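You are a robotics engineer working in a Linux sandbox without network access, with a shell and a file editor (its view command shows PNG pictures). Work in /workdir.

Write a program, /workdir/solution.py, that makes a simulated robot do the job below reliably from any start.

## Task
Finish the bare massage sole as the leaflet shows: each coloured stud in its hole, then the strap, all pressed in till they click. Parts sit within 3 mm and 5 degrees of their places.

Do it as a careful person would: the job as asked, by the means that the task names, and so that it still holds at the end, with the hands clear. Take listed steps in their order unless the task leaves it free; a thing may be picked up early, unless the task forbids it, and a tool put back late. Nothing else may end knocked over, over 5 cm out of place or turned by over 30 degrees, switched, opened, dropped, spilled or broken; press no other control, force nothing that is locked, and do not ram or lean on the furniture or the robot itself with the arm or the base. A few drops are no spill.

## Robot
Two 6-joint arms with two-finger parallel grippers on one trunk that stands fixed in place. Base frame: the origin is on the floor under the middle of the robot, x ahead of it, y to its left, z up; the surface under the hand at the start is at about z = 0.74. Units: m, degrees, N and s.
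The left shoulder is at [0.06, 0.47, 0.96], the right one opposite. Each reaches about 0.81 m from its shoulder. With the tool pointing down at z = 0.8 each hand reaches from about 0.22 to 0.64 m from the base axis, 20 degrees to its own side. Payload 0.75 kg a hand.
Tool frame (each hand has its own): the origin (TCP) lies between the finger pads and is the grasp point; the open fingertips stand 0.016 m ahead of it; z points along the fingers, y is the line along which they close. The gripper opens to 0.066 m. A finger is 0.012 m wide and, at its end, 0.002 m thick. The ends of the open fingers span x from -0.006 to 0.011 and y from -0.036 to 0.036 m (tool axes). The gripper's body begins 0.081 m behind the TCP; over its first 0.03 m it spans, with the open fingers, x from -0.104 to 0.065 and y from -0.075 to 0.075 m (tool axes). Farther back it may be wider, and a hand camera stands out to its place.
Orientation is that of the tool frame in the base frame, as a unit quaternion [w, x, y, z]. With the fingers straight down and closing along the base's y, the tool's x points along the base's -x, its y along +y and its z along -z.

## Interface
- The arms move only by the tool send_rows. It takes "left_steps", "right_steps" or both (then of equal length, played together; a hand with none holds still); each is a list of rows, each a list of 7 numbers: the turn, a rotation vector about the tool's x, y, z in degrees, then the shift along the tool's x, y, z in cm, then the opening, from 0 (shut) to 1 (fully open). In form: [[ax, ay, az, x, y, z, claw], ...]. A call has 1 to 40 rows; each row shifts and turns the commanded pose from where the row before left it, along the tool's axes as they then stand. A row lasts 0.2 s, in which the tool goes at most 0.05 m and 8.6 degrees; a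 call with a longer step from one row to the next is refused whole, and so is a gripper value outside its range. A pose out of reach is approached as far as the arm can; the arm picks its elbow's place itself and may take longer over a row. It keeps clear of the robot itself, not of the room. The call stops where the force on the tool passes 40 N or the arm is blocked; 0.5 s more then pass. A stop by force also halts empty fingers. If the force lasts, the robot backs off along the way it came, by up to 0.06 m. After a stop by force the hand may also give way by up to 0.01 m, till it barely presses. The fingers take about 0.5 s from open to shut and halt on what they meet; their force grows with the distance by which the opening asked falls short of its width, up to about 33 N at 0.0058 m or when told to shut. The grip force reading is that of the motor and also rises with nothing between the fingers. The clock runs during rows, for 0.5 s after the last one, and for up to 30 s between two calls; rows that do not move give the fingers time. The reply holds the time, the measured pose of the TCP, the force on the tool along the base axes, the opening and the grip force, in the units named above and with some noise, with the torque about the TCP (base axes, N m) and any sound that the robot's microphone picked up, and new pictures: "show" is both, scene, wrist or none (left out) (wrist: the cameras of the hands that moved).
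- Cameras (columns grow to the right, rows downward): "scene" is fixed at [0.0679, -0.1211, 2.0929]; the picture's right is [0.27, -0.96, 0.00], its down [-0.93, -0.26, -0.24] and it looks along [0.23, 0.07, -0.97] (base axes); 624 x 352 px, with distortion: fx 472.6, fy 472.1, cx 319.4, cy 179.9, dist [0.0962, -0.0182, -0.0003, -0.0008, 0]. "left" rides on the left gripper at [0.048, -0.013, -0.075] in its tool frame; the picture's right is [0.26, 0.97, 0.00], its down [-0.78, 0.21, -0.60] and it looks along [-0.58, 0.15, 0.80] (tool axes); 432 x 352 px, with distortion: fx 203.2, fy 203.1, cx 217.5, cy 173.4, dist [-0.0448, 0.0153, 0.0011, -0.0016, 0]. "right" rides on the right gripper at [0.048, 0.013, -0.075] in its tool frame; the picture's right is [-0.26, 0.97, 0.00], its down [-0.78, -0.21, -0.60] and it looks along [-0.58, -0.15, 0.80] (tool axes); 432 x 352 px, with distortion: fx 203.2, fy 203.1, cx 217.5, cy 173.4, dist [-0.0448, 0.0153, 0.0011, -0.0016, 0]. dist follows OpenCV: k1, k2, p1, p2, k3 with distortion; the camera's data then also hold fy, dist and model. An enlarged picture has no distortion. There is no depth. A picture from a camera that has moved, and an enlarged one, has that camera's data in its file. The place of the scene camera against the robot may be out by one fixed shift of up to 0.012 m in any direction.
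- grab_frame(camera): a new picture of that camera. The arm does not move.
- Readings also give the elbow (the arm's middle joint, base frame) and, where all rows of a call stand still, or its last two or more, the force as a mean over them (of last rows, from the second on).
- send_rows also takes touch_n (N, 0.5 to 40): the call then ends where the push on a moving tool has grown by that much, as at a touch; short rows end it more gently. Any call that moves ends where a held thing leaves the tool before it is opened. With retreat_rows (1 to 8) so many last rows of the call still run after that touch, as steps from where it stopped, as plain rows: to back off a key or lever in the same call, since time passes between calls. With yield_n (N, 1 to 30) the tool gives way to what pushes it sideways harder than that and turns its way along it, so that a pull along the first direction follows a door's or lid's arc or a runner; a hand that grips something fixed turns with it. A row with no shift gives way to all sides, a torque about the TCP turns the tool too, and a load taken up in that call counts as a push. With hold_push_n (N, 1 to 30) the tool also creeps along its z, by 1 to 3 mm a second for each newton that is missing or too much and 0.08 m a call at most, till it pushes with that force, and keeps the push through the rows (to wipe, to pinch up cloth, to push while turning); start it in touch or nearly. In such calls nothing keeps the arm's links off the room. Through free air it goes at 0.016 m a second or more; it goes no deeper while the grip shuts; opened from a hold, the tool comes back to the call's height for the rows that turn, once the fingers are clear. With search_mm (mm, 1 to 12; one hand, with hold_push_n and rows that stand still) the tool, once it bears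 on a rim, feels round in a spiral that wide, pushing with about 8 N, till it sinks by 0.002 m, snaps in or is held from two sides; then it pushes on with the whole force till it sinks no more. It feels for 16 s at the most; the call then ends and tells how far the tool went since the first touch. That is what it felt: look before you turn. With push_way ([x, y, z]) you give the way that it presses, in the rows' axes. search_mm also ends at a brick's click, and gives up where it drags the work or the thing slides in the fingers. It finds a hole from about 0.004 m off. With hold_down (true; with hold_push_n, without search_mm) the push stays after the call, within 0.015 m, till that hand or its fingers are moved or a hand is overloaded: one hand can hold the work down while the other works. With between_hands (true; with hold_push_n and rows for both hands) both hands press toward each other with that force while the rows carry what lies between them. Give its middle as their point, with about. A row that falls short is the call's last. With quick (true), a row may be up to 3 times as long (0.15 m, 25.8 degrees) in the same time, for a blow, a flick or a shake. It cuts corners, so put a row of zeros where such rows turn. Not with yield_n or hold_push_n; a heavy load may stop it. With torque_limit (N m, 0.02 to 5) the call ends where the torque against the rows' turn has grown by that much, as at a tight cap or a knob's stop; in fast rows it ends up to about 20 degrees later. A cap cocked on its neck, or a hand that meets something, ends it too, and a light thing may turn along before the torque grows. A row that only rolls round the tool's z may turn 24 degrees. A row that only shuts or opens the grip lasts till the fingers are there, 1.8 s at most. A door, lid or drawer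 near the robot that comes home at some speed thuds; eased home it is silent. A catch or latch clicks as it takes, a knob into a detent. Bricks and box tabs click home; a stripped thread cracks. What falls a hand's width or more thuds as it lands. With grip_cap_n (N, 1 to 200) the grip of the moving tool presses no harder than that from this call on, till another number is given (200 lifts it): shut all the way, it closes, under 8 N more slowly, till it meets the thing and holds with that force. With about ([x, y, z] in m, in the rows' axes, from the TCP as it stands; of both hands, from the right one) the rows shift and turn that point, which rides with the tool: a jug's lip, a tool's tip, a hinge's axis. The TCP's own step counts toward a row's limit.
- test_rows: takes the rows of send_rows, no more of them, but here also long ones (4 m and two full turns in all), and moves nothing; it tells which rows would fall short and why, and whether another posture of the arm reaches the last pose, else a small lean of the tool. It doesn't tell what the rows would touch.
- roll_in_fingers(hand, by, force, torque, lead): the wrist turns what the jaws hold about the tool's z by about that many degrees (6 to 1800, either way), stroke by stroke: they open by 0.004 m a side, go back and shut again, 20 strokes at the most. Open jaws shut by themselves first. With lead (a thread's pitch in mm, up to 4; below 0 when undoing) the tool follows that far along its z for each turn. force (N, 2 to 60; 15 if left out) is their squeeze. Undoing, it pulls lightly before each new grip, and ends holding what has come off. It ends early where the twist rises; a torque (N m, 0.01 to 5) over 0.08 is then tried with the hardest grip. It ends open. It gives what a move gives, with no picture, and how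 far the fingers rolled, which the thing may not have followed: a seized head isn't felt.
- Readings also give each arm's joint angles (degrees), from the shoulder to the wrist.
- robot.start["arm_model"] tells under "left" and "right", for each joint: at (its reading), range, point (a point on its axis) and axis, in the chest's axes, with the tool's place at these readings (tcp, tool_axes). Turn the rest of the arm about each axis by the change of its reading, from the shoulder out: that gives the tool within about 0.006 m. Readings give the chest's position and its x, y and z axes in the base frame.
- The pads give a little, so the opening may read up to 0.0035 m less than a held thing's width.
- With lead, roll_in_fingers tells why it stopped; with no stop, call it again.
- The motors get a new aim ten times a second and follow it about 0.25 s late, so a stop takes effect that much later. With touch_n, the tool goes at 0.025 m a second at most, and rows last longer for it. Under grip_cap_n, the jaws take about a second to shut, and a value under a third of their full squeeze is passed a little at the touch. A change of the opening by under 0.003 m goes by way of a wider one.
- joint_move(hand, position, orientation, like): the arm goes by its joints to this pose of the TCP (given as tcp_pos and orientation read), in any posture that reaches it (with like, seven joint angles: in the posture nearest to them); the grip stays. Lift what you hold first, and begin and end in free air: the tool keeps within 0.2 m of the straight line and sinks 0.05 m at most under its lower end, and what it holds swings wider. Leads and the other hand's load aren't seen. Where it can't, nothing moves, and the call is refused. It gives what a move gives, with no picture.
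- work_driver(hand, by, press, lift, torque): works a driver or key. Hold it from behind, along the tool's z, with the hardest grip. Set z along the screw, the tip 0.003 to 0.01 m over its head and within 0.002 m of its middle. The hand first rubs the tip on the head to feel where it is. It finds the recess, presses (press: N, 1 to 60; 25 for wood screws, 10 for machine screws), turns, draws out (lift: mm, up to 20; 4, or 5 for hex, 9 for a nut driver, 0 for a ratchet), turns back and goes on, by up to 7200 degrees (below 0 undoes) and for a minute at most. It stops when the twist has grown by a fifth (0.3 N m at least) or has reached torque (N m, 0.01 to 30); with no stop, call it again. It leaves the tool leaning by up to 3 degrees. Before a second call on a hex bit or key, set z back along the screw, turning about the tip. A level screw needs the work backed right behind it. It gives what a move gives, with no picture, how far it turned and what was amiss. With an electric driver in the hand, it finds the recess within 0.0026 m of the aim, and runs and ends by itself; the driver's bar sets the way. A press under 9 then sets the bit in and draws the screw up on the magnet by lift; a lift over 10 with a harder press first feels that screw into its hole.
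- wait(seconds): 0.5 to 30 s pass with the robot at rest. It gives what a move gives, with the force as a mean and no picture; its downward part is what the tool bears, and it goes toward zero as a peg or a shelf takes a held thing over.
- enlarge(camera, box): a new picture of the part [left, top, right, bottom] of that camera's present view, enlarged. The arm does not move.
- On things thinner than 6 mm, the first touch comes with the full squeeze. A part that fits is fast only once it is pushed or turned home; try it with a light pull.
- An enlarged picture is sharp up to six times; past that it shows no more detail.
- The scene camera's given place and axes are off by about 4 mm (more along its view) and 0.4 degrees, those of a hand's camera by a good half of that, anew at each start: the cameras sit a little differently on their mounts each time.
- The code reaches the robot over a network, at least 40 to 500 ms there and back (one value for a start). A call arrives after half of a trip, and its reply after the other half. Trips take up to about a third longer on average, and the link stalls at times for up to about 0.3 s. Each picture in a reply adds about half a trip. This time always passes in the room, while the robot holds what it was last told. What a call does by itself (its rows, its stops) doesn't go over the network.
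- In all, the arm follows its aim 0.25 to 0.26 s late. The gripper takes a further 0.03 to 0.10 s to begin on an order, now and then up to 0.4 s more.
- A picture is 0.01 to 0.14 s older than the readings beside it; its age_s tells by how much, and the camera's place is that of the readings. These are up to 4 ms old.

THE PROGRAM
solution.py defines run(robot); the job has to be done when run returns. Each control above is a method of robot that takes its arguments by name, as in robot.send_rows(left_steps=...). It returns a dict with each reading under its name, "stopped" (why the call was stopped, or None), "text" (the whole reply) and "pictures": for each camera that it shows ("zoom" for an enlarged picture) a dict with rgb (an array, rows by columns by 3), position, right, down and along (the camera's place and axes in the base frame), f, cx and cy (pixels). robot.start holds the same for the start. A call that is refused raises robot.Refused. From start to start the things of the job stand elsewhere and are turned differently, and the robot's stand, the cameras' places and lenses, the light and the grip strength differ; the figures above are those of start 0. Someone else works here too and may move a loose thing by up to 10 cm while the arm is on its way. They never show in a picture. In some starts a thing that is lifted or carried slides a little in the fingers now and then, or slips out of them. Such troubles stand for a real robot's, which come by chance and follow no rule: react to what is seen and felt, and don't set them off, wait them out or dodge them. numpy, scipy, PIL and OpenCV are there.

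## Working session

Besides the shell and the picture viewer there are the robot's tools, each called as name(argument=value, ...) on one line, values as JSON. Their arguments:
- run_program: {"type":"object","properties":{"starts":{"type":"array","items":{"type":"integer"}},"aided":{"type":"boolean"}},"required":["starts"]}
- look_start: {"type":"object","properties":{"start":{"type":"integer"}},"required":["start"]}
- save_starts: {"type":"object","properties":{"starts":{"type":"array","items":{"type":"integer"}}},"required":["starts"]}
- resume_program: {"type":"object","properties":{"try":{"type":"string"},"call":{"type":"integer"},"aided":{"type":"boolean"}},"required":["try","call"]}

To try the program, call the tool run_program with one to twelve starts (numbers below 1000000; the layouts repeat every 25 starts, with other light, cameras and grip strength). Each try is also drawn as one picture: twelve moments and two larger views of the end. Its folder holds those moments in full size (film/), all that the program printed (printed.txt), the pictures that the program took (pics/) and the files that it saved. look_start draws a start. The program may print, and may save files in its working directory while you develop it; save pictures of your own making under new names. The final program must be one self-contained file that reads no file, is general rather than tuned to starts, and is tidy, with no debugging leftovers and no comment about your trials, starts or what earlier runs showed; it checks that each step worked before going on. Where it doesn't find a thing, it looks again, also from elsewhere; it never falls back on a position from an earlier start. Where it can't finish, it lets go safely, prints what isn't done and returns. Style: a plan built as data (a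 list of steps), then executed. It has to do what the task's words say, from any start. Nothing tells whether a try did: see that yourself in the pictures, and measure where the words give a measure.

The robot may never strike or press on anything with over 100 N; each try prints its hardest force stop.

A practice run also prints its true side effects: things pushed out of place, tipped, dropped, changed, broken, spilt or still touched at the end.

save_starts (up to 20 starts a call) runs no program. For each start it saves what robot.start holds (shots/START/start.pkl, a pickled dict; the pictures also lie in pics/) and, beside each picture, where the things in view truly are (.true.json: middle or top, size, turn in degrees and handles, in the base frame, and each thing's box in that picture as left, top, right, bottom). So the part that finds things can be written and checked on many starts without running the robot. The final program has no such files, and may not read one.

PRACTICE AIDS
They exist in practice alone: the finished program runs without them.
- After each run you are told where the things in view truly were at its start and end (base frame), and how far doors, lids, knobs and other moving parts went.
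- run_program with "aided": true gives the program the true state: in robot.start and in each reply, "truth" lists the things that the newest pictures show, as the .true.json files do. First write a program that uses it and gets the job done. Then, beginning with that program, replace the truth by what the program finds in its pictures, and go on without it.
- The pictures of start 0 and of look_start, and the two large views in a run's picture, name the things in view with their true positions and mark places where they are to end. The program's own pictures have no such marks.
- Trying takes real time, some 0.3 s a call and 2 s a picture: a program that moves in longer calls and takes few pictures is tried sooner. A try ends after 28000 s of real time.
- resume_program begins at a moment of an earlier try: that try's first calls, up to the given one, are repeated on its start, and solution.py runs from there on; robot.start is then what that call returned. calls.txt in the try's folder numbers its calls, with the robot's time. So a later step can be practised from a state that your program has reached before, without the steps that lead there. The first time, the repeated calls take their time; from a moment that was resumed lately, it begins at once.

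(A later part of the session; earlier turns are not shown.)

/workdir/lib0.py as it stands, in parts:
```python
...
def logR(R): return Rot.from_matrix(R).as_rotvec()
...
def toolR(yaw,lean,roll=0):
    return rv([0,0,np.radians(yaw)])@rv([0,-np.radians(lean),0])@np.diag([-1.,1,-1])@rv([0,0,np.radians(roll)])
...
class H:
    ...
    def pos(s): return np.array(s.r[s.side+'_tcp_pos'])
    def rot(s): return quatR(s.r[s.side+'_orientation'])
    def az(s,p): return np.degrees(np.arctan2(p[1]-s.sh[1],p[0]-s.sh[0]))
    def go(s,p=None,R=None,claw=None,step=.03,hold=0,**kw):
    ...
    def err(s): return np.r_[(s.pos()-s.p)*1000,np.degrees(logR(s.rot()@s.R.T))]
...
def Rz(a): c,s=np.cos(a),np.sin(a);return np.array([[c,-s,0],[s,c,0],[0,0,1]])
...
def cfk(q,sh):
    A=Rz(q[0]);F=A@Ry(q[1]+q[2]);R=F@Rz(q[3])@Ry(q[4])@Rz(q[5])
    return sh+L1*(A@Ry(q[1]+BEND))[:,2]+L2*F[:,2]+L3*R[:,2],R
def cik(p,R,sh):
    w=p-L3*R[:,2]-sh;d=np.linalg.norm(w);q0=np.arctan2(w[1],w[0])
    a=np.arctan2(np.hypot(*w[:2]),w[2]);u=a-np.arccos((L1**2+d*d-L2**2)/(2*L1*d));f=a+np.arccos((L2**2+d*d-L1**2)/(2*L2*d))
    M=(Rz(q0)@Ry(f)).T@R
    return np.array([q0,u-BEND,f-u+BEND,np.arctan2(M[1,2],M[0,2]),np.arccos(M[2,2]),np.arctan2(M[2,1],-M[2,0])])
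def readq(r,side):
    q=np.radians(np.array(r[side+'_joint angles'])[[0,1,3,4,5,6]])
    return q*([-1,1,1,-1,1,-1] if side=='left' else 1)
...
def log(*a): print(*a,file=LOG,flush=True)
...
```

```bash
cd /workdir; cat runs/010*/log.txt
```

```text
go 8.0 [-0.16 -0.24 -1.02 -0.    0.96  0.  ] [ 502.2 -100.1  888.4] [ 2.2 -0.1  8.4] [3.3, 2.6, 6.3]
w 9.4 [-0.16 -0.14 -1.02 -0.    0.76  0.  ] [ 502.4 -100.3  887.3] [ 2.4 -0.3  7.3] [2.9, 1.5, 6.4]
w 10.8 [-0.16 -0.14 -0.92 -0.    0.76  0.  ] [ 502.  -100.4  886.7] [ 2.  -0.4  6.7] [0.7, 1.6, 5.8]
w 12.3 [-0.16 -0.14 -0.82 -0.    0.76  0.  ] [ 501.9 -100.6  886.2] [ 1.9 -0.6  6.2] [0.1, 1.1, 4.1]
w 13.8 [-0.16 -0.14 -0.82 -0.    0.76  0.  ] [ 501.7 -100.7  885.4] [ 1.7 -0.7  5.4] [-0.1, 1.1, 4.7]
w 15.3 [-0.16 -0.04 -0.82 -0.    0.76  0.  ] [ 501.6 -100.8  885. ] [ 1.6 -0.8  5. ] [-1.0, -0.3, 4.3]
w 16.7 [-0.16 -0.04 -0.72 -0.    0.76  0.  ] [ 501.9 -101.   884.7] [ 1.9 -1.   4.7] [-2.3, -1.9, 3.9]
z 17.8 [-0.16 -0.04 -0.72 -0.    0.66  0.  ] [ 501.9 -101.   884.4] [ 1.9 -1.   4.4] [-1.6, -1.0, 3.0]
z 19.0 [-0.16 -0.04 -0.72 -0.    0.66  0.  ] [ 501.6 -101.   884.1] [ 1.6 -1.   4.1] [-1.5, -1.5, 2.7]
z 20.2 [-0.16  0.06 -0.72 -0.    0.66  0.  ] [ 501.6 -101.   883.8] [ 1.6 -1.   3.8] [-1.9, -0.7, 3.3]
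z 21.4 [-0.16  0.06 -0.72 -0.    0.66  0.  ] [ 501.4 -101.1  883.6] [ 1.4 -1.1  3.6] [-3.3, -2.1, 2.4]
z 22.5 [-0.16  0.06 -0.72 -0.    0.66  0.  ] [ 501.4 -101.1  883.4] [ 1.4 -1.1  3.4] [-2.4, -1.9, 3.0]
Z 25.7 [-0.16  0.06 -0.62 -0.    0.66  0.  ] [ 501.3 -101.2  882.6] [ 1.3 -1.2  2.6] [-2.2, -2.5, 2.1]
Z 28.9 [-0.16  0.16 -0.62 -0.    0.66  0.  ] [ 501.2 -101.2  882. ] [ 1.2 -1.2  2. ] [-2.8, -1.9, 2.3]
Z 32.0 [-0.16  0.16 -0.62 -0.    0.66  0.  ] [ 501.2 -101.2  881.6] [ 1.2 -1.2  1.6] [-3.4, -3.1, 2.1]
go 35.1 [-0.03 -0.18 -0.73 -0.1   0.71 -0.1 ] [560.6   0.6 886.4] [0.6 0.6 6.4] [4.9, 4.3, 5.3]
w 36.5 [-0.03 -0.08 -0.73 -0.1   0.61 -0.1 ] [560.5   0.3 884.6] [0.5 0.3 4.6] [-3.8, -3.6, 4.2]
w 37.9 [ 0.07  0.02 -0.63 -0.1   0.61 -0.1 ] [560.4   0.3 884.1] [0.4 0.3 4.1] [-4.3, -4.2, 3.0]
w 39.4 [ 0.07  0.02 -0.63 -0.1   0.61 -0.1 ] [560.3   0.4 883.7] [0.3 0.4 3.7] [-4.2, -4.6, 3.7]
w 40.8 [ 0.07  0.02 -0.63 -0.1   0.61 -0.1 ] [560.2   0.4 883.2] [0.2 0.4 3.2] [-3.9, -4.3, 2.7]
w 42.2 [ 0.07  0.12 -0.63 -0.1   0.61 -0.1 ] [560.2   0.2 882.8] [0.2 0.2 2.8] [-4.2, -5.2, 3.2]
w 43.6 [ 0.07  0.12 -0.63 -0.1   0.51 -0.1 ] [560.1   0.2 882.4] [0.1 0.2 2.4] [-4.0, -4.9, 2.1]
z 44.8 [ 0.07  0.12 -0.63 -0.1   0.51 -0.1 ] [560.    0.2 882.2] [-0.   0.2  2.2] [-5.1, -4.6, 3.3]
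z 45.9 [ 0.07  0.12 -0.63 -0.1   0.51 -0.1 ] [560.    0.2 882. ] [-0.   0.2  2. ] [-5.0, -3.8, 2.8]
z 47.0 [ 0.07  0.22 -0.63 -0.1   0.51 -0.1 ] [560.    0.2 881.7] [-0.   0.2  1.7] [-5.2, -5.0, 3.0]
z 48.1 [ 0.07  0.22 -0.63 -0.1   0.51 -0.1 ] [559.9   0.3 881.5] [-0.1  0.3  1.5] [-6.0, -4.0, 1.8]
z 49.2 [ 0.07  0.22 -0.63 -0.1   0.51 -0.1 ] [559.9   0.3 881.2] [-0.1  0.3  1.2] [-4.1, -4.0, 1.8]
Z 52.4 [ 0.07  0.22 -0.63 -0.1   0.51 -0.1 ] [559.8   0.4 880.4] [-0.2  0.4  0.4] [-4.7, -4.8, 2.6]
Z 55.6 [ 0.07  0.32 -0.63 -0.2   0.51 -0.1 ] [559.5   0.3 879.7] [-0.5  0.3 -0.3] [-4.1, -4.8, 3.0]
Z 58.8 [ 0.07  0.32 -0.63 -0.2   0.51 -0.1 ] [559.4   0.3 879.2] [-0.6  0.3 -0.8] [-4.7, -3.7, 1.4]
go 61.5 [-0.01 -1.36  0.16 -0.2   0.3   0.  ] [582.3   0.5 815.9] [ 2.3  0.5 15.9] [-6.7, -5.8, 9.1]
w 62.9 [-0.11 -1.36  0.16 -0.2   0.2   0.  ] [582.5   0.6 815.7] [ 2.5  0.6 15.7] [-5.9, -4.4, 9.3]
w 64.3 [-0.11 -1.36  0.16 -0.1   0.1   0.  ] [582.5   0.7 815.6] [ 2.5  0.7 15.6] [-7.5, -5.1, 9.2]
w 65.7 [-0.11 -1.36  0.16 -0.1   0.1   0.  ] [582.6   0.7 815.6] [ 2.6  0.7 15.6] [-6.4, -4.1, 9.5]
w 67.2 [-0.11 -1.36  0.16 -0.1   0.1   0.  ] [582.7   0.8 815.6] [ 2.7  0.8 15.6] [-5.2, -4.3, 8.8]
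w 68.6 [-0.11 -1.36  0.16 -0.1   0.1   0.1 ] [582.7   0.8 815.6] [ 2.7  0.8 15.6] [-5.5, -4.0, 8.5]
w 70.0 [-0.11 -1.26  0.06 -0.1   0.1   0.1 ] [582.8   0.8 815.6] [ 2.8  0.8 15.6] [-4.6, -3.1, 9.6]
z 71.1 [-0.11 -1.26  0.06 -0.1   0.1   0.1 ] [582.8   0.9 815.6] [ 2.8  0.9 15.6] [-5.1, -3.9, 8.2]
z 72.2 [-0.11 -1.26  0.06 -0.1   0.    0.1 ] [582.9   0.9 815.7] [ 2.9  0.9 15.7] [-4.7, -3.4, 9.7]
z 73.3 [-0.11 -1.26  0.06 -0.1   0.    0.1 ] [582.9   0.9 815.6] [ 2.9  0.9 15.6] [-4.7, -3.5, 9.2]
z 74.5 [-0.11 -1.26  0.06 -0.1   0.    0.1 ] [582.9   0.9 815.6] [ 2.9  0.9 15.6] [-3.8, -3.4, 8.9]
z 75.6 [-0.11 -1.26  0.06 -0.1   0.    0.1 ] [583.    1.  815.6] [ 3.   1.  15.6] [-3.9, -3.2, 8.9]
Z 78.7 [-0.11 -1.26  0.06 -0.1   0.    0.1 ] [583.1   1.  815.6] [ 3.1  1.  15.6] [-4.0, -2.7, 8.3]
Z 81.8 [-0.11 -1.26  0.06 -0.1  -0.1   0.1 ] [583.2   1.1 815.6] [ 3.2  1.1 15.6] [-3.2, -2.3, 8.9]
Z 85.0 [-0.11 -1.26  0.06 -0.1  -0.1   0.2 ] [583.2   1.1 815.6] [ 3.2  1.1 15.6] [-2.1, -1.4, 8.1]
time_s: 85.0
left_tcp_pos: [0.4493, 0.601, 0.9944]
left_orientation: [-0.008, -0.172, 0.985, -0.01]
left_ft_force: [2.2, -0.1, -0.8]
left_mean force: [1.35, 0.51, -0.2]
left_moment: [-0.01, 0.04, -0.01]
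left_width: 0.0661
left_grasp_force: 0.1
left_joint angles: [-19.1, 11.5, 0.0, 87.6, 1.0, 81.9, 0.6]
left_elbow: [0.1721, 0.5091, 1.2423]
right_tcp_pos: [0.5832, 0.0011, 0.8156]
right_orientation: [0.291, -0.34, 0.887, 0.111]
right_ft_force: [-2.1, -1.4, 8.1]
right_mean force: [-2.65, -2.03, 8.29]
right_moment: [0.01, 0.24, 0.09]
right_width: 0.0661
right_grasp_force: 0.1
right_joint angles: [42.0, 62.6, 0.0, 40.6, -0.1, 40.5, 0.2]
right_elbow: [0.278, -0.2729, 1.0449]
right joints allow a turn about the tool's z of: [170.0, -170.0]
chest position: [-0.0001, 0.0002, 0.9601]
chest axes: [[1.0, 0.0, 0.0002], [0.0, 1.0, 0.0], [-0.0002, 0.0, 1.0]] dict_keys(['stopped', 'text', 'time_s', 'left_tcp_pos', 'left_orientation', 'left_ft_force', 'left_mean force', 'left_moment', 'left_width', 'left_grasp_force', 'left_joint angles', 'left_elbow', 'right_tcp_pos', 'right_orientation', 'right_ft_force', 'right_mean force', 'right_moment', 'right_width', 'right_grasp_force', 'right_joint angles', 'right_elbow', "right joints allow a turn about the tool's z of", 'chest position', 'chest axes', 'pictures'])
{'stopped': None, 'text': 'every row is in reach', 'every row is in reach': '', 'pictures': {}}
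```

```bash
cd /workdir; cat > e4.py <<'E'
def run(robot):
    L,R=H(robot,'left'),H(robot,'right')
    L.gop((.45,.6,1.0),toolR(20,0))
    def show(t):
        q=cik(R.p,R.R,R.sh);r=R.r;log(t,np.degrees(readq(r,'right')-q),Rz(q[0]).T@R.err()[:3])
    for c,lean in (((.45,-.15,.84),10),((.56,0,.86),35)):
        c=np.array(c);Q=toolR(R.az(c),lean)
        for k in range(6):
            R.gop(c+(0,0.005,.05),Q);R.gop(c,Q);show('rep')
        for k in range(4):
            R.gop(c+(0,0.005,.05),Q);R.go(c,Q,step=.005,hold=2);show('slow')
        R.gop(c+(0,0.005,.08),Q)
        for k in range(10):
            R.gop(c+(0,0,.03-.003*k),Q);show('step')
E
cat lib0.py e4.py > solution.py
```

```text
(no output)
```

run_program(starts=[24], aided=true)

```text
start 24: the program ran to its end; ended at 105 s after 63 calls; force stops 0; side effects: none; picture: runs/011_start24/film.png
truly, at the start (base frame, m): bare massage sole middle [0.442, -0.144, 0.752], turned -90.0 degrees; red stud middle [0.275, -0.092, 0.752], turned -53.0 degrees; green stud middle [0.397, 0.135, 0.752], turned 167.0 degrees; white stud middle [0.292, 0.052, 0.752], turned 136.0 degrees; yellow stud middle [0.284, -0.038, 0.752], turned -175.0 degrees; red stud middle [0.281, 0.146, 0.752], turned 33.0 degrees; green stud middle [0.455, 0.135, 0.752], turned 23.0 degrees; yellow stud middle [0.277, 0.001, 0.752], turned 76.0 degrees; red stud middle [0.505, 0.142, 0.752], turned -177.0 degrees; green stud middle [0.59, -0.059, 0.752], turned 103.0 degrees; white stud middle [0.474, -0.016, 0.756], turned -90.0 degrees; yellow stud middle [0.547, -0.06, 0.752], turned -80.0 degrees; yellow stud middle [0.43, -0.054, 0.752], turned -41.0 degrees; slipper strap middle [0.572, 0.017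, 0.772], turned -87.0 degrees; shelf support middle [0.342, 0.223, 0.746], turned 95.0 degrees; shelf support middle [0.438, 0.223, 0.746], turned 86.0 degrees
truly, at the end (base frame, m): bare massage sole middle [0.442, -0.144, 0.752], turned -90.0 degrees; red stud middle [0.275, -0.092, 0.752], turned -53.0 degrees; green stud middle [0.397, 0.135, 0.752], turned 167.0 degrees; white stud middle [0.292, 0.052, 0.752], turned 136.0 degrees; yellow stud middle [0.284, -0.038, 0.752], turned -175.0 degrees; red stud middle [0.281, 0.146, 0.752], turned 33.0 degrees; green stud middle [0.455, 0.135, 0.752], turned 23.0 degrees; yellow stud middle [0.277, 0.001, 0.752], turned 76.0 degrees; red stud middle [0.505, 0.142, 0.752], turned -177.0 degrees; green stud middle [0.59, -0.059, 0.752], turned 103.0 degrees; white stud middle [0.474, -0.016, 0.756], turned -90.0 degrees; yellow stud middle [0.43, -0.054, 0.752], turned -41.0 degrees; slipper strap middle [0.572, 0.017, 0.772], turned -87.0 degrees; massage slipper leaflet middle [0.738, -0.022, 0.873], turned -93.0 degrees; display base middle [0.495, 0.565, 0.751], turned -90.0 degrees; bottle shelf middle [0.335, 0.565, 0.749], turned -89.0 degrees
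```

```bash
cd /workdir; cat runs/011*/log.txt
```

```text
rep [-0.07 -0.62 -0.77  0.    0.79 -0.1 ] [ 2.54 -0.53  8.9 ]
rep [ 0.13 -0.42 -1.17  0.    1.09  0.1 ] [3.44 1.19 9.3 ]
rep [ 0.33 -0.32 -1.27  0.    1.09  0.4 ] [4.01 2.53 8.9 ]
rep [ 0.23 -0.42 -0.87  0.    0.79  0.2 ] [3.15 1.94 8.4 ]
rep [ 0.23 -0.62 -0.87  0.    0.89  0.2 ] [2.6  1.75 9.3 ]
rep [ 0.13 -0.42 -0.77  0.    0.69  0.1 ] [2.73 1.12 8.  ]
slow [-0.07 -0.52 -0.37  0.    0.49 -0.1 ] [ 1.53 -0.35  6.4 ]
slow [-0.07 -0.62 -0.57  0.    0.69 -0.2 ] [ 2.08 -0.93  8.7 ]
slow [-0.17 -0.82 -0.17  0.    0.49 -0.2 ] [ 0.32 -1.03  7.9 ]
slow [-0.37 -0.72 -0.37  0.    0.69 -0.4 ] [ 1.33 -2.64  8.4 ]
step [-0.47 -1.07 -0.39  0.1   0.97 -0.6 ] [-0.2  -3.71 11.1 ]
step [-0.47 -1.02 -0.3   0.1   0.82 -0.6 ] [-0.08 -4.2  10.1 ]
step [-0.47 -0.87 -0.39  0.1   0.87 -0.6 ] [ 0.33 -4.02  9.3 ]
step [-0.47 -0.83 -0.59  0.1   0.92 -0.6 ] [ 1.01 -4.45  9.7 ]
step [-0.47 -0.89 -0.47  0.1   0.86 -0.6 ] [ 1.11 -4.01 10.  ]
step [-0.47 -0.85 -0.55  0.1   0.9  -0.6 ] [ 0.98 -4.17 10.4 ]
step [-0.47 -0.92 -0.33  0.1   0.65 -0.6 ] [ 0.89 -3.96  9.7 ]
step [-0.47 -0.99  0.1   0.1   0.49 -0.6 ] [-0.53 -3.96  8.5 ]
step [-0.47 -0.86 -0.06  0.1   0.52 -0.6 ] [-0.19 -3.86  7.9 ]
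step [-0.47 -0.84 -0.21  0.1   0.46 -0.6 ] [ 0.89 -3.96  8.2 ]
rep [-0.33  0.22 -1.9   0.    1.57 -0.4 ] [ 2.37 -3.32  8.4 ]
rep [-0.03  0.12 -1.3  -0.2   1.17 -0.3 ] [ 1.24 -1.16  5.5 ]
rep [-0.23  0.12 -0.5   0.    0.77 -0.5 ] [-0.34 -2.84  1.7 ]
rep [-0.23 -0.08  0.9   0.   -0.03 -0.5 ] [-3.73 -2.8  -5.3 ]
rep [-0.03 -0.28  0.5  -0.2   0.17 -0.2 ] [-2.24 -0.78 -0.4 ]
rep [-0.23 -0.28  0.3  -0.1   0.37 -0.4 ] [-1.84 -2.39  1.1 ]
slow [-0.13 -0.28 -0.2  -0.1   0.57 -0.4 ] [-0.58 -1.93  3.7 ]
slow [-0.03 -0.28 -0.2  -0.2   0.57 -0.2 ] [-0.75 -0.94  4.2 ]
slow [-0.13 -0.38  0.6  -0.1   0.17 -0.3 ] [-2.43 -1.56  0.3 ]
slow [-0.03 -0.48  0.9  -0.2   0.07 -0.1 ] [-3.17 -0.59 -0.7 ]
step [ 0.17  0.82  1.25 -0.3   0.04  0.1 ] [ -5.92   1.44 -18.5 ]
step [ 0.17  0.67  1.24 -0.3  -0.01  0.1 ] [ -5.77   1.17 -16.  ]
step [ 0.07  0.43  1.15 -0.2   0.03 -0.1 ] [ -5.09  -0.02 -13.3 ]
step [ 0.07  0.27  1.56 -0.2  -0.23 -0.1 ] [ -5.8   -0.18 -12.8 ]
step [ 0.07  0.01  1.89 -0.2  -0.4  -0.1 ] [ -6.15  -0.12 -11.9 ]
step [-0.03 -0.16  1.73 -0.2  -0.18 -0.1 ] [-5.8  -0.18 -9.  ]
step [-0.03 -0.33  1.49 -0.2  -0.16 -0.2 ] [-5.23 -0.3  -5.6 ]
step [-0.03 -0.51  1.25 -0.2   0.26 -0.2 ] [-5.01 -0.37 -2.5 ]
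step [-0.03 -0.69  1.02 -0.2   0.17 -0.2 ] [-3.66 -0.68  1.5 ]
step [-0.03 -0.88  0.91 -0.2   0.07 -0.2 ] [-2.53 -0.64  4.6 ]
```

```bash
cd /workdir; cat > e4.py <<'E'
def run(robot):
    L,R=H(robot,'left'),H(robot,'right')
    L.gop((.45,.6,1.0),toolR(20,0))
    np.set_printoptions(precision=1,linewidth=300)
    def at(a,z): return R.sh*(1,1,0)+(.48*np.cos(a),.48*np.sin(a),z),toolR(np.degrees(a),5)
    for name,ds,dz,step,kw in (('a',.002,0,.05,{}),('b',.002,0,.00021,{}),('c',.008,0,.05,{}),('d',.003,.02,.05,{}),('e',.003,.02,.003,{}),('f',.003,.045,.05,{}),('g',.003,.02,.05,{'touch_n':30}),('a',.002,0,.05,{})):
        a=.2;R.gop(*at(a-.03,.9));R.gop(*at(a,.9));E=[]
        for k in range(30):
            a+=ds/.48;R.go(*at(a,.9+dz*(k%2==0)),step=step,**kw);E.append(Rz(a).T@R.err()[:3])
        E=np.array(E);log(name,E[:,1]);log(' ',E[:,0])
E
cat lib0.py e4.py > solution.py
```

```text
(no output)
```

run_program(starts=[24], aided=true)

```text
start 24: the program ran to its end; ended at 411 s after 257 calls; force stops 0; side effects: none; picture: runs/012_start24/film.png
truly, at the start (base frame, m): bare massage sole middle [0.442, -0.144, 0.752], turned -90.0 degrees; red stud middle [0.275, -0.092, 0.752], turned -53.0 degrees; green stud middle [0.397, 0.135, 0.752], turned 167.0 degrees; white stud middle [0.292, 0.052, 0.752], turned 136.0 degrees; yellow stud middle [0.284, -0.038, 0.752], turned -175.0 degrees; red stud middle [0.281, 0.146, 0.752], turned 33.0 degrees; green stud middle [0.455, 0.135, 0.752], turned 23.0 degrees; yellow stud middle [0.277, 0.001, 0.752], turned 76.0 degrees; red stud middle [0.505, 0.142, 0.752], turned -177.0 degrees; green stud middle [0.59, -0.059, 0.752], turned 103.0 degrees; white stud middle [0.474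, -0.016, 0.756], turned -90.0 degrees; yellow stud middle [0.547, -0.06, 0.752], turned -80.0 degrees; yellow stud middle [0.43, -0.054, 0.752], turned -41.0 degrees; slipper strap middle [0.572, 0.017, 0.772], turned -87.0 degrees; shelf support middle [0.342, 0.223, 0.746], turned 95.0 degrees; shelf support middle [0.438, 0.223, 0.746], turned 86.0 degrees
truly, at the end (base frame, m): bare massage sole middle [0.442, -0.144, 0.752], turned -90.0 degrees; red stud middle [0.275, -0.092, 0.752], turned -53.0 degrees; green stud middle [0.397, 0.135, 0.752], turned 167.0 degrees; white stud middle [0.292, 0.052, 0.752], turned 136.0 degrees; yellow stud middle [0.284, -0.038, 0.752], turned -175.0 degrees; red stud middle [0.281, 0.146, 0.752], turned 33.0 degrees; green stud middle [0.455, 0.135, 0.752], turned 23.0 degrees; yellow stud middle [0.277, 0.001, 0.752], turned 76.0 degrees; red stud middle [0.505, 0.142, 0.752], turned -177.0 degrees; green stud middle [0.59, -0.059, 0.752], turned 103.0 degrees; white stud middle [0.474, -0.016, 0.756], turned -90.0 degrees; yellow stud middle [0.547, -0.06, 0.752], turned -80.0 degrees; yellow stud middle [0.43, -0.054, 0.752], turned -41.0 degrees; slipper strap middle [0.572, 0.017, 0.772], turned -87.0 degrees; finished massage slipper middle [0.46, -0.284, 0.78], turned -92.0 degrees; display base middle [0.495, 0.565, 0.751], turned -90.0 degrees
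```

```bash
cd /workdir; cat runs/012*/log.txt
```

```text
a [-1.1 -1.4 -1.4 -0.1 -1.1 -0.4 -1.1 -0.5 -0.2 -0.5 -0.9 -0.5 -0.9 -0.1 -0.3 -0.8  0.1 -0.6 -1.1 -1.4 -1.7 -0.6 -0.2 -0.2 -0.9 -0.1 -1.5 -0.8 -1.4 -0.5]
  [ 1.  -0.4  0.2  0.1  0.   0.1  0.  -0.   0.1  0.  -0.1  0.  -0.1 -0.2 -0.1  0.   0.1  0.3  0.1  0.3  0.2  0.3  0.2  0.4  0.3  0.1 -0.  -0.1 -0.2 -0.2]
b [-0.2 -0.7 -1.  -0.2 -0.8 -0.  -0.4 -1.4 -0.2 -0.4 -1.  -0.3  0.1 -0.1 -0.9  0.2 -0.2 -0.1 -0.3 -0.6 -0.9 -0.9 -0.5 -0.9 -1.2 -0.2 -0.2 -0.8 -0.5 -0.7]
  [ 0.3  0.5  0.6  0.4  0.2 -0.2 -0.2 -0.1 -0.3 -0.4 -0.2 -0.  -0.  -0.   0.1 -0.3 -0.1  0.4 -0.2 -0.3 -0.4  0.2  0.4  0.1 -0.1  0.1  0.1  1.   0.4  0.4]
c [-2.2 -1.4 -0.  -1.  -1.8 -0.9 -1.  -1.  -1.1 -1.4 -2.  -0.1 -0.9 -2.8 -1.1 -2.  -1.2 -1.8 -0.9 -2.  -1.2 -1.8 -1.5 -3.5 -4.1 -3.1 -2.9 -4.2 -4.  -3.9]
  [-1.1 -0.7 -1.7 -1.1 -1.1 -2.  -1.5 -1.4 -1.4 -0.6  0.1 -0.1  0.1 -0.2  1.4  1.4  1.3  1.5  1.1  0.6  0.3  0.8  1.6  1.9  2.   2.3  2.4  2.8  3.1  2.7]
d [-0.1 -1.6 -0.8 -1.  -2.2 -3.5 -1.  -0.9 -2.2 -1.6 -0.6 -0.4 -0.3 -1.  -0.8 -1.4 -1.5 -1.3 -0.9 -1.1 -0.4 -0.3 -0.  -0.2 -2.  -1.2 -1.  -0.1  0.8  1.1]
  [-4.4 -0.3 -4.5  1.  -3.9 -0.7 -4.7 -0.6 -4.6 -0.4 -6.4 -1.7 -6.6 -2.7 -5.8 -1.8 -4.3 -2.5 -5.1  1.  -5.1  0.2 -4.1  1.4 -3.   0.1 -4.1  1.9 -4.   1.4]
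e [-1.2 -1.  -1.2 -1.9 -1.9 -2.5 -2.6 -2.2 -3.  -3.6 -3.  -3.1 -4.1 -2.8 -3.8 -4.6 -5.1 -4.6 -3.8 -4.8 -4.4 -4.7 -5.1 -5.9 -6.4 -6.4 -6.2 -6.1 -6.9 -7.5]
  [-5.9 -0.9 -4.4 -1.6 -7.2 -1.4 -6.2 -1.5 -4.9  0.8 -5.8 -1.  -4.6 -0.1 -5.6 -1.6 -5.8 -0.8 -4.9 -0.4 -5.3 -0.3 -5.8  0.1 -5.3 -1.8 -5.9 -0.6 -5.7 -0.9]
f [-8.5 -8.7 -7.1 -8.9 -6.5 -6.8 -4.8 -5.5 -4.8 -6.7 -5.7 -7.6 -5.3 -5.6 -5.8 -7.  -4.3 -4.8 -5.5 -6.9 -5.1 -3.8 -2.5 -3.5 -3.3 -5.9 -5.8 -8.6 -7.  -5.8]
  [-8.8 -3.  -6.8 -2.4 -7.  -2.  -6.1 -1.9 -6.  -2.9 -8.3 -2.1 -7.4 -1.6 -6.8 -4.3 -7.2 -2.6 -6.4 -2.9 -8.  -2.2 -9.4 -3.4 -6.5 -1.8 -6.1 -1.8 -7.4 -1.7]
g [-7.7 -7.9 -6.3 -6.7 -6.5 -8.7 -7.2 -8.9 -8.1 -8.9 -6.9 -6.7 -6.3 -7.9 -5.4 -5.9 -6.4 -6.5 -7.  -7.7 -6.7 -7.  -6.1 -5.7 -4.4 -5.5 -5.  -4.8 -5.9 -6.2]
  [-6.8 -2.8 -6.3 -2.  -3.7  1.1 -3.6  1.2 -3.9  0.1 -4.2 -0.2 -6.1 -1.8 -6.8 -2.7 -6.5 -1.9 -3.9 -1.8 -6.2 -2.4 -5.3 -0.8 -7.6 -2.5 -7.2 -1.9 -7.8 -3. ]
a [-7.5 -7.9 -7.3 -8.7 -7.8 -7.7 -7.  -6.7 -7.3 -7.4 -7.2 -6.3 -7.2 -7.1 -6.6 -7.8 -7.5 -7.9 -7.5 -6.7 -7.  -6.8 -6.8 -6.3 -7.3 -6.9 -6.4 -6.8 -7.4 -8.1]
  [-2.7 -2.7 -3.  -3.2 -3.6 -3.8 -4.  -4.4 -4.4 -4.2 -4.3 -4.5 -4.5 -4.6 -4.6 -4.4 -4.2 -4.3 -4.1 -3.9 -3.8 -3.9 -4.  -4.1 -4.  -4.3 -4.2 -4.1 -4.  -4.2]
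```

```bash
cd /workdir; cat > e5.py <<'E'
BAND=np.radians([.1,1.0,.35,.15,.2,.15])
def sag(q):
    p,_=cfk(q,np.zeros(3));r=np.hypot(*p[:2])
    return np.radians([0,.4+(r-.4)*3.2,-.2,0,.25,0])
def band(q):
    p,_=cfk(q,np.zeros(3));r=np.hypot(*p[:2]);b=BAND.copy();b[1]=np.radians(.9+(r-.4)*1.3);return b
def rowsof(Q,sh,claw):
    P=[cfk(q,sh) for q in Q]
    return np.array([[*np.degrees(logR(a[1].T@b[1])),*(a[1].T@(b[0]-a[0])*100),claw] for a,b in zip(P,P[1:])])
def mv(s,p,R,mode,**kw):
    m=cik(s.pos(),s.rot(),s.sh);t=cik(p,R,s.sh);d=t-m
    sg=np.clip(d/np.radians(.04),-1,1)
    c0=m-sag(m)+s.pre;c1=t-sag(t);pk=c1+band(t)*sg;n=1
    if mode=='plain': pk=c0+d
    while True:
        Q=[c0+(pk-c0)*i/n for i in range(n+1)];rows=rowsof(Q,s.sh,s.claw)
        if np.linalg.norm(rows[:,:3],axis=1).max()<8 and np.linalg.norm(rows[:,3:6],axis=1).max()<3:break
        n+=1
    if mode=='relax': Q+=[pk,pk,c1];s.pre=0*d
    else: Q+=[pk];s.pre=pk-c1
    s.r=s.robot.send_rows(**{s.side+'_steps':rowsof(Q,s.sh,s.claw).tolist()},**kw)
    e=cik(s.pos(),s.rot(),s.sh)-t
    return np.r_[Rz(t[0]).T@(s.pos()-p)*1000,np.degrees(d),np.degrees(e),np.degrees(t)]
def run(robot):
    L,R=H(robot,'left'),H(robot,'right');R.pre=np.zeros(6)
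    L.gop((.45,.6,1.0),toolR(20,0));out={}
    for mode in ('relax','keep','plain'):
        rng=np.random.default_rng(0);A=[]
        for k in range(14):
            a=rng.uniform(.7,1.1);r=rng.uniform(.38,.69);lean=max(rng.uniform(-10,20),(r-.56)*290)
            p=R.sh*(1,1,0)+(r*np.cos(a),r*np.sin(a),.85);Q=toolR(np.degrees(a)+rng.uniform(-60,60)*(r<.58),lean)
            E=[mv(R,p+(0,0,.06),Q,mode)];E.append(mv(R,p+(0,0,.03),Q,mode));p[:2]+=rng.uniform(-.003,.003,2)
            for h in (.012,.005,.002,0,0): E.append(mv(R,p+(0,0,h),Q,mode))
            R.r=robot.wait(seconds=2);E.append(np.r_[Rz(a).T@(R.pos()-p)*1000,np.zeros(18)])
            A.append(E)
        A=np.array(A);out[mode]=A
        log(mode);log(np.c_[A[:,:,:3].mean(0),A[:,:,:3].std(0),np.sqrt((A[:,:,9:15]**2).mean(0))])
    pickle.dump(out,open('e5.pkl','wb'))
E
cat lib0.py e5.py > solution.py
```

```text
(no output)
```

run_program(starts=[24], aided=true)

```text
start 24: the program ran to its end; ended at 628 s after 337 calls; force stops 0; side effects: none; picture: runs/013_start24/film.png
truly, at the start (base frame, m): bare massage sole middle [0.442, -0.144, 0.752], turned -90.0 degrees; red stud middle [0.275, -0.092, 0.752], turned -53.0 degrees; green stud middle [0.397, 0.135, 0.752], turned 167.0 degrees; white stud middle [0.292, 0.052, 0.752], turned 136.0 degrees; yellow stud middle [0.284, -0.038, 0.752], turned -175.0 degrees; red stud middle [0.281, 0.146, 0.752], turned 33.0 degrees; green stud middle [0.455, 0.135, 0.752], turned 23.0 degrees; yellow stud middle [0.277, 0.001, 0.752], turned 76.0 degrees; red stud middle [0.505, 0.142, 0.752], turned -177.0 degrees; green stud middle [0.59, -0.059, 0.752], turned 103.0 degrees; white stud middle [0.474, -0.016, 0.756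], turned -90.0 degrees; yellow stud middle [0.547, -0.06, 0.752], turned -80.0 degrees; yellow stud middle [0.43, -0.054, 0.752], turned -41.0 degrees; slipper strap middle [0.572, 0.017, 0.772], turned -87.0 degrees; shelf support middle [0.342, 0.223, 0.746], turned 95.0 degrees; shelf support middle [0.438, 0.223, 0.746], turned 86.0 degrees
truly, at the end (base frame, m): bare massage sole middle [0.442, -0.144, 0.752], turned -90.0 degrees; green stud middle [0.397, 0.135, 0.752], turned 167.0 degrees; white stud middle [0.292, 0.052, 0.752], turned 136.0 degrees; yellow stud middle [0.284, -0.038, 0.752], turned -175.0 degrees; red stud middle [0.281, 0.146, 0.752], turned 33.0 degrees; green stud middle [0.455, 0.135, 0.752], turned 23.0 degrees; yellow stud middle [0.277, 0.001, 0.752], turned 76.0 degrees; red stud middle [0.505, 0.142, 0.752], turned -177.0 degrees; green stud middle [0.59, -0.059, 0.752], turned 103.0 degrees; white stud middle [0.474, -0.016, 0.756], turned -90.0 degrees; yellow stud middle [0.547, -0.06, 0.752], turned -80.0 degrees; yellow stud middle [0.43, -0.054, 0.752], turned -41.0 degrees; slipper strap middle [0.572, 0.017, 0.772], turned -87.0 degrees; shelf support middle [0.342, 0.223, 0.746], turned 95.0 degrees; display base middle [0.495, 0.565, 0.751], turned -90.0 degrees; bottle shelf middle [0.335, 0.565, 0.749], turned -89.0 degrees
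```

```bash
cd /workdir; cat runs/013*/log.txt
```

```text
relax
[[-0.27 -0.18 -1.    1.55  1.75  2.97  0.22  0.36  0.62  0.17  0.51  0.35]
 [ 0.51  0.11  2.09  1.01  1.28  2.38  0.15  0.36  0.4   0.17  0.3   0.27]
 [ 0.03 -0.03 -0.95  0.63  0.91  2.13  0.11  0.22  0.21  0.2   0.31  0.19]
 [-0.34  0.05 -0.28  0.6   0.91  1.42  0.1   0.18  0.25  0.22  0.29  0.25]
 [-0.09  0.53  0.31  1.17  0.98  1.27  0.1   0.18  0.26  0.22  0.21  0.18]
 [-0.22 -0.36 -0.43  0.88  1.14  1.59  0.12  0.19  0.28  0.22  0.28  0.18]
 [-0.23 -0.17 -0.39  0.83  0.82  1.73  0.08  0.14  0.33  0.15  0.34  0.24]
 [ 0.14 -0.3   0.19  0.73  0.7   2.    0.    0.    0.    0.    0.    0.  ]]
keep
[[ 0.28  0.32 -1.99  1.23  1.76  2.62  0.17  0.45  0.45  0.26  0.4   0.28]
 [-0.09 -0.17  2.76  1.21  1.45  1.71  0.13  0.5   0.44  0.29  0.28  0.25]
 [ 0.14 -0.1   0.04  0.96  1.02  0.51  0.11  0.33  0.67  0.28  0.52  0.22]
 [-0.07  0.06 -0.66  0.76  1.02  1.03  0.09  0.17  0.3   0.39  0.31  0.31]
 [-0.05  0.18 -0.11  0.9   0.91  1.72  0.06  0.13  0.39  0.35  0.35  0.34]
 [-0.17 -0.24 -0.16  0.63  0.76  1.26  0.04  0.11  0.31  0.25  0.41  0.26]
 [-0.56 -0.14 -0.39  0.7   0.47  1.04  0.05  0.11  0.19  0.21  0.22  0.2 ]
 [-0.14 -0.13 -0.08  0.53  0.5   0.95  0.    0.    0.    0.    0.    0.  ]]
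plain
[[-1.53 -0.39 -9.39  2.01  2.07  7.59  0.23  1.44  0.89  0.29  0.59  0.46]
 [ 1.99  0.69  4.79  2.1   0.91  2.89  0.14  0.59  1.    0.22  0.61  0.18]
 [ 1.2   0.38  6.08  1.53  1.39  7.73  0.17  1.13  0.39  0.12  0.43  0.24]
 [-0.07 -0.38  1.36  1.07  1.03  4.05  0.1   0.42  0.19  0.14  0.23  0.25]
 [-0.22 -0.23 -0.35  0.71  0.76  1.42  0.11  0.21  0.31  0.18  0.42  0.24]
 [-0.47 -0.04 -0.95  1.06  0.95  1.32  0.1   0.17  0.31  0.22  0.39  0.27]
 [-0.14 -0.1  -1.37  0.86  0.57  0.74  0.08  0.17  0.26  0.19  0.24  0.23]
 [-0.31 -0.   -1.87  0.8   0.6   0.67  0.    0.    0.    0.    0.    0.  ]]
```

```bash
cd /workdir; cat > a5.py <<'E'
from lib0 import *
import sys,glob
o=pickle.load(open(glob.glob(f'runs/{sys.argv[1]}*/e5.pkl')[0],'rb'))
for mode,A in o.items():
    d=A[:,:7,3:9];e=A[:,:7,9:15];sg=np.clip(d/.04,-1,1)
    for j in range(6):
        X=np.c_[(sg[:,2:,j]-sg[:,1:-1,j]).ravel(),d[:,2:,j].ravel(),np.ones(len(A)*5)];y=e[:,2:,j].ravel()
        c=np.linalg.lstsq(X,y,rcond=None)[0];print(mode,j,c,round((y-X@c).std(),2),(y-X@c).reshape(-1,5).std(0))
E
python3 a5.py 013
```

```text
relax 0 [-0.02  0.2   0.  ] 0.1 [0.11 0.09 0.1  0.11 0.09]
relax 1 [-0.03  0.04  0.01] 0.18 [0.2  0.17 0.17 0.19 0.13]
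relax 2 [0.02 0.   0.01] 0.27 [0.21 0.24 0.26 0.28 0.32]
relax 3 [ 0.01  0.28 -0.01] 0.19 [0.15 0.21 0.16 0.18 0.14]
relax 4 [0.03 0.06 0.06] 0.28 [0.3  0.28 0.2  0.27 0.33]
relax 5 [0.02 0.18 0.01] 0.19 [0.13 0.23 0.15 0.17 0.23]
keep 0 [-0.01  0.26 -0.01] 0.07 [0.1  0.08 0.06 0.04 0.05]
keep 1 [-0.04  0.    0.01] 0.19 [0.33 0.16 0.1  0.09 0.11]
keep 2 [ 0.03 -0.18  0.1 ] 0.39 [0.58 0.37 0.39 0.29 0.18]
keep 3 [-0.    0.62  0.  ] 0.24 [0.23 0.32 0.19 0.2  0.16]
keep 4 [ 0.05 -0.02 -0.03] 0.37 [0.51 0.31 0.37 0.35 0.21]
keep 5 [ 0.    0.47 -0.  ] 0.23 [0.16 0.26 0.25 0.22 0.19]
plain 0 [-0.04 -0.21 -0.  ] 0.09 [0.12 0.09 0.09 0.07 0.06]
plain 1 [-0.2  -0.3   0.01] 0.4 [0.7  0.33 0.2  0.16 0.16]
plain 2 [-0.09  0.02  0.05] 0.28 [0.36 0.19 0.28 0.27 0.24]
plain 3 [-0.07  0.39 -0.03] 0.15 [0.15 0.13 0.15 0.17 0.13]
plain 4 [-0.03  0.04 -0.03] 0.34 [0.39 0.22 0.42 0.38 0.2 ]
plain 5 [-0.13  0.14  0.01] 0.21 [0.25 0.2  0.14 0.24 0.2 ]
```

```bash
cd /workdir; cat > e4.py <<'E'
def run(robot):
    L,R=H(robot,'left'),H(robot,'right')
    L.gop((.45,.6,1.0),toolR(20,0))
    u=np.array([-1,1,1])/3**.5
    def row(d,a=0): return [0,0,a,*map(float,u*d/10),1]
    for name,rows,kw in (('1mm',[row(1)],{}),('2mm',[row(2)],{}),('4mm',[row(4)],{}),('4x1mm',[row(1)]*4,{}),('16x.25mm',[row(.25)]*16,{}),('exc',[row(-10),row(12)],{}),('.2deg',[row(2,.2)],{}),('1deg',[row(2,1)],{}),('3deg',[row(2,3)],{}),('touch',[row(4)],{'touch_n':35}),('yield',[row(4)],{'yield_n':30})):
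        p=R.sh*(1,1,0)+(.42,0.1,.95)
        R.r=robot.joint_move(hand='right',position=p.tolist(),orientation=[0,0,1,0]);log('jm',(R.pos()-p)*1000)
        robot.send_rows(right_steps=[row(15)]*2);E=[]
        for k in range(26):
            R.r=robot.send_rows(right_steps=rows,**kw);E.append(np.r_[R.pos()*1000,np.degrees(R.rot()[:2,2]),R.r['right_joint angles'][6]-R.r['right_joint angles'][0]])
        E=np.array(E)[1:];log(name,np.diff(E,axis=0).mean(0),np.diff(E,axis=0).std(0),(E[4:]-E[:-4]).std(0)/2)
E
cat lib0.py e4.py > solution.py
```

```text
(no output)
```

run_program(starts=[24], aided=true)

```text
start 24: the program ran to its end; ended at 463 s after 309 calls; force stops 0; side effects: none; picture: runs/014_start24/film.png
truly, at the start (base frame, m): bare massage sole middle [0.442, -0.144, 0.752], turned -90.0 degrees; red stud middle [0.275, -0.092, 0.752], turned -53.0 degrees; green stud middle [0.397, 0.135, 0.752], turned 167.0 degrees; white stud middle [0.292, 0.052, 0.752], turned 136.0 degrees; yellow stud middle [0.284, -0.038, 0.752], turned -175.0 degrees; red stud middle [0.281, 0.146, 0.752], turned 33.0 degrees; green stud middle [0.455, 0.135, 0.752], turned 23.0 degrees; yellow stud middle [0.277, 0.001, 0.752], turned 76.0 degrees; red stud middle [0.505, 0.142, 0.752], turned -177.0 degrees; green stud middle [0.59, -0.059, 0.752], turned 103.0 degrees; white stud middle [0.474, -0.016, 0.756], turned -90.0 degrees; yellow stud middle [0.547, -0.06, 0.752], turned -80.0 degrees; yellow stud middle [0.43, -0.054, 0.752], turned -41.0 degrees; slipper strap middle [0.572, 0.017, 0.772], turned -87.0 degrees; shelf support middle [0.342, 0.223, 0.746], turned 95.0 degrees; shelf support middle [0.438, 0.223, 0.746], turned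 86.0 degrees
truly, at the end (base frame, m): bare massage sole middle [0.442, -0.144, 0.752], turned -90.0 degrees; red stud middle [0.275, -0.092, 0.752], turned -53.0 degrees; green stud middle [0.397, 0.135, 0.752], turned 167.0 degrees; white stud middle [0.292, 0.052, 0.752], turned 136.0 degrees; yellow stud middle [0.284, -0.038, 0.752], turned -175.0 degrees; red stud middle [0.281, 0.146, 0.752], turned 33.0 degrees; green stud middle [0.455, 0.135, 0.752], turned 23.0 degrees; yellow stud middle [0.277, 0.001, 0.752], turned 76.0 degrees; red stud middle [0.505, 0.142, 0.752], turned -177.0 degrees; green stud middle [0.59, -0.059, 0.752], turned 103.0 degrees; white stud middle [0.474, -0.016, 0.756], turned -90.0 degrees; yellow stud middle [0.547, -0.06, 0.752], turned -80.0 degrees; yellow stud middle [0.43, -0.054, 0.752], turned -41.0 degrees; slipper strap middle [0.572, 0.017, 0.772], turned -87.0 degrees; finished massage slipper middle [0.46, -0.284, 0.78], turned -92.0 degrees; display base middle [0.495, 0.565, 0.751], turned -90.0 degrees
```

```bash
cd /workdir; cat runs/014*/log.txt
```

```text
jm [-1.4  1.   0.2]
1mm [ 0.63  0.62 -0.53  0.01  0.    0.  ] [0.47 0.41 0.42 0.09 0.   0.06] [0.34 0.27 0.34 0.06 0.   0.04]
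jm [  1.1   1.2 -17.4]
2mm [ 1.23  1.24 -1.2   0.01  0.    0.01] [0.62 0.55 0.5  0.09 0.06 0.05] [0.41 0.37 0.28 0.06 0.03 0.03]
jm [  1.1   1.3 -17.6]
4mm [ 2.36  2.38 -2.36  0.01  0.   -0.  ] [0.55 0.63 0.54 0.1  0.07 0.07] [0.36 0.56 0.49 0.08 0.04 0.05]
jm [  0.6   1.7 -17.2]
4x1mm [ 2.39  2.38 -2.38  0.   -0.    0.  ] [0.89 0.68 0.93 0.12 0.08 0.05] [0.52 0.36 0.49 0.07 0.04 0.04]
jm [  0.5   1.5 -17.3]
16x.25mm [ 1.61  1.64 -1.58  0.01 -0.   -0.  ] [0.76 0.53 0.91 0.16 0.07 0.05] [0.39 0.24 0.43 0.07 0.04 0.03]
jm [  1.1   1.2 -17.3]
exc [ 1.12  1.13 -1.14  0.    0.    0.  ] [1.34 0.93 0.86 0.15 0.07 0.05] [0.92 0.44 0.56 0.09 0.03 0.03]
jm [  0.6   1.5 -17.2]
.2deg [ 1.22  1.15 -1.22  0.   -0.    0.2 ] [0.74 0.38 0.43 0.12 0.07 0.23] [0.43 0.19 0.23 0.06 0.03 0.11]
jm [  0.6   1.3 -17.5]
1deg [ 1.43  0.93 -1.25  0.01 -0.    1.  ] [0.66 0.61 0.57 0.15 0.12 0.15] [0.52 0.46 0.36 0.09 0.06 0.07]
jm [  1.    0.6 -17.6]
3deg [ 1.57  0.22 -1.17  0.01 -0.    2.98] [0.73 0.73 0.77 0.11 0.07 0.15] [0.46 1.12 0.48 0.05 0.03 0.09]
jm [ -0.3   0.7 -17.8]
touch [ 2.35  2.33 -2.4   0.01 -0.    0.  ] [0.55 0.62 0.55 0.07 0.05 0.07] [0.29 0.37 0.41 0.06 0.04 0.05]
jm [  1.3   1.7 -17.1]
yield [ 2.35  2.32 -2.32  0.01 -0.   -0.  ] [0.45 0.43 0.36 0.07 0.03 0.07] [0.2  0.18 0.21 0.05 0.03 0.06]
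```

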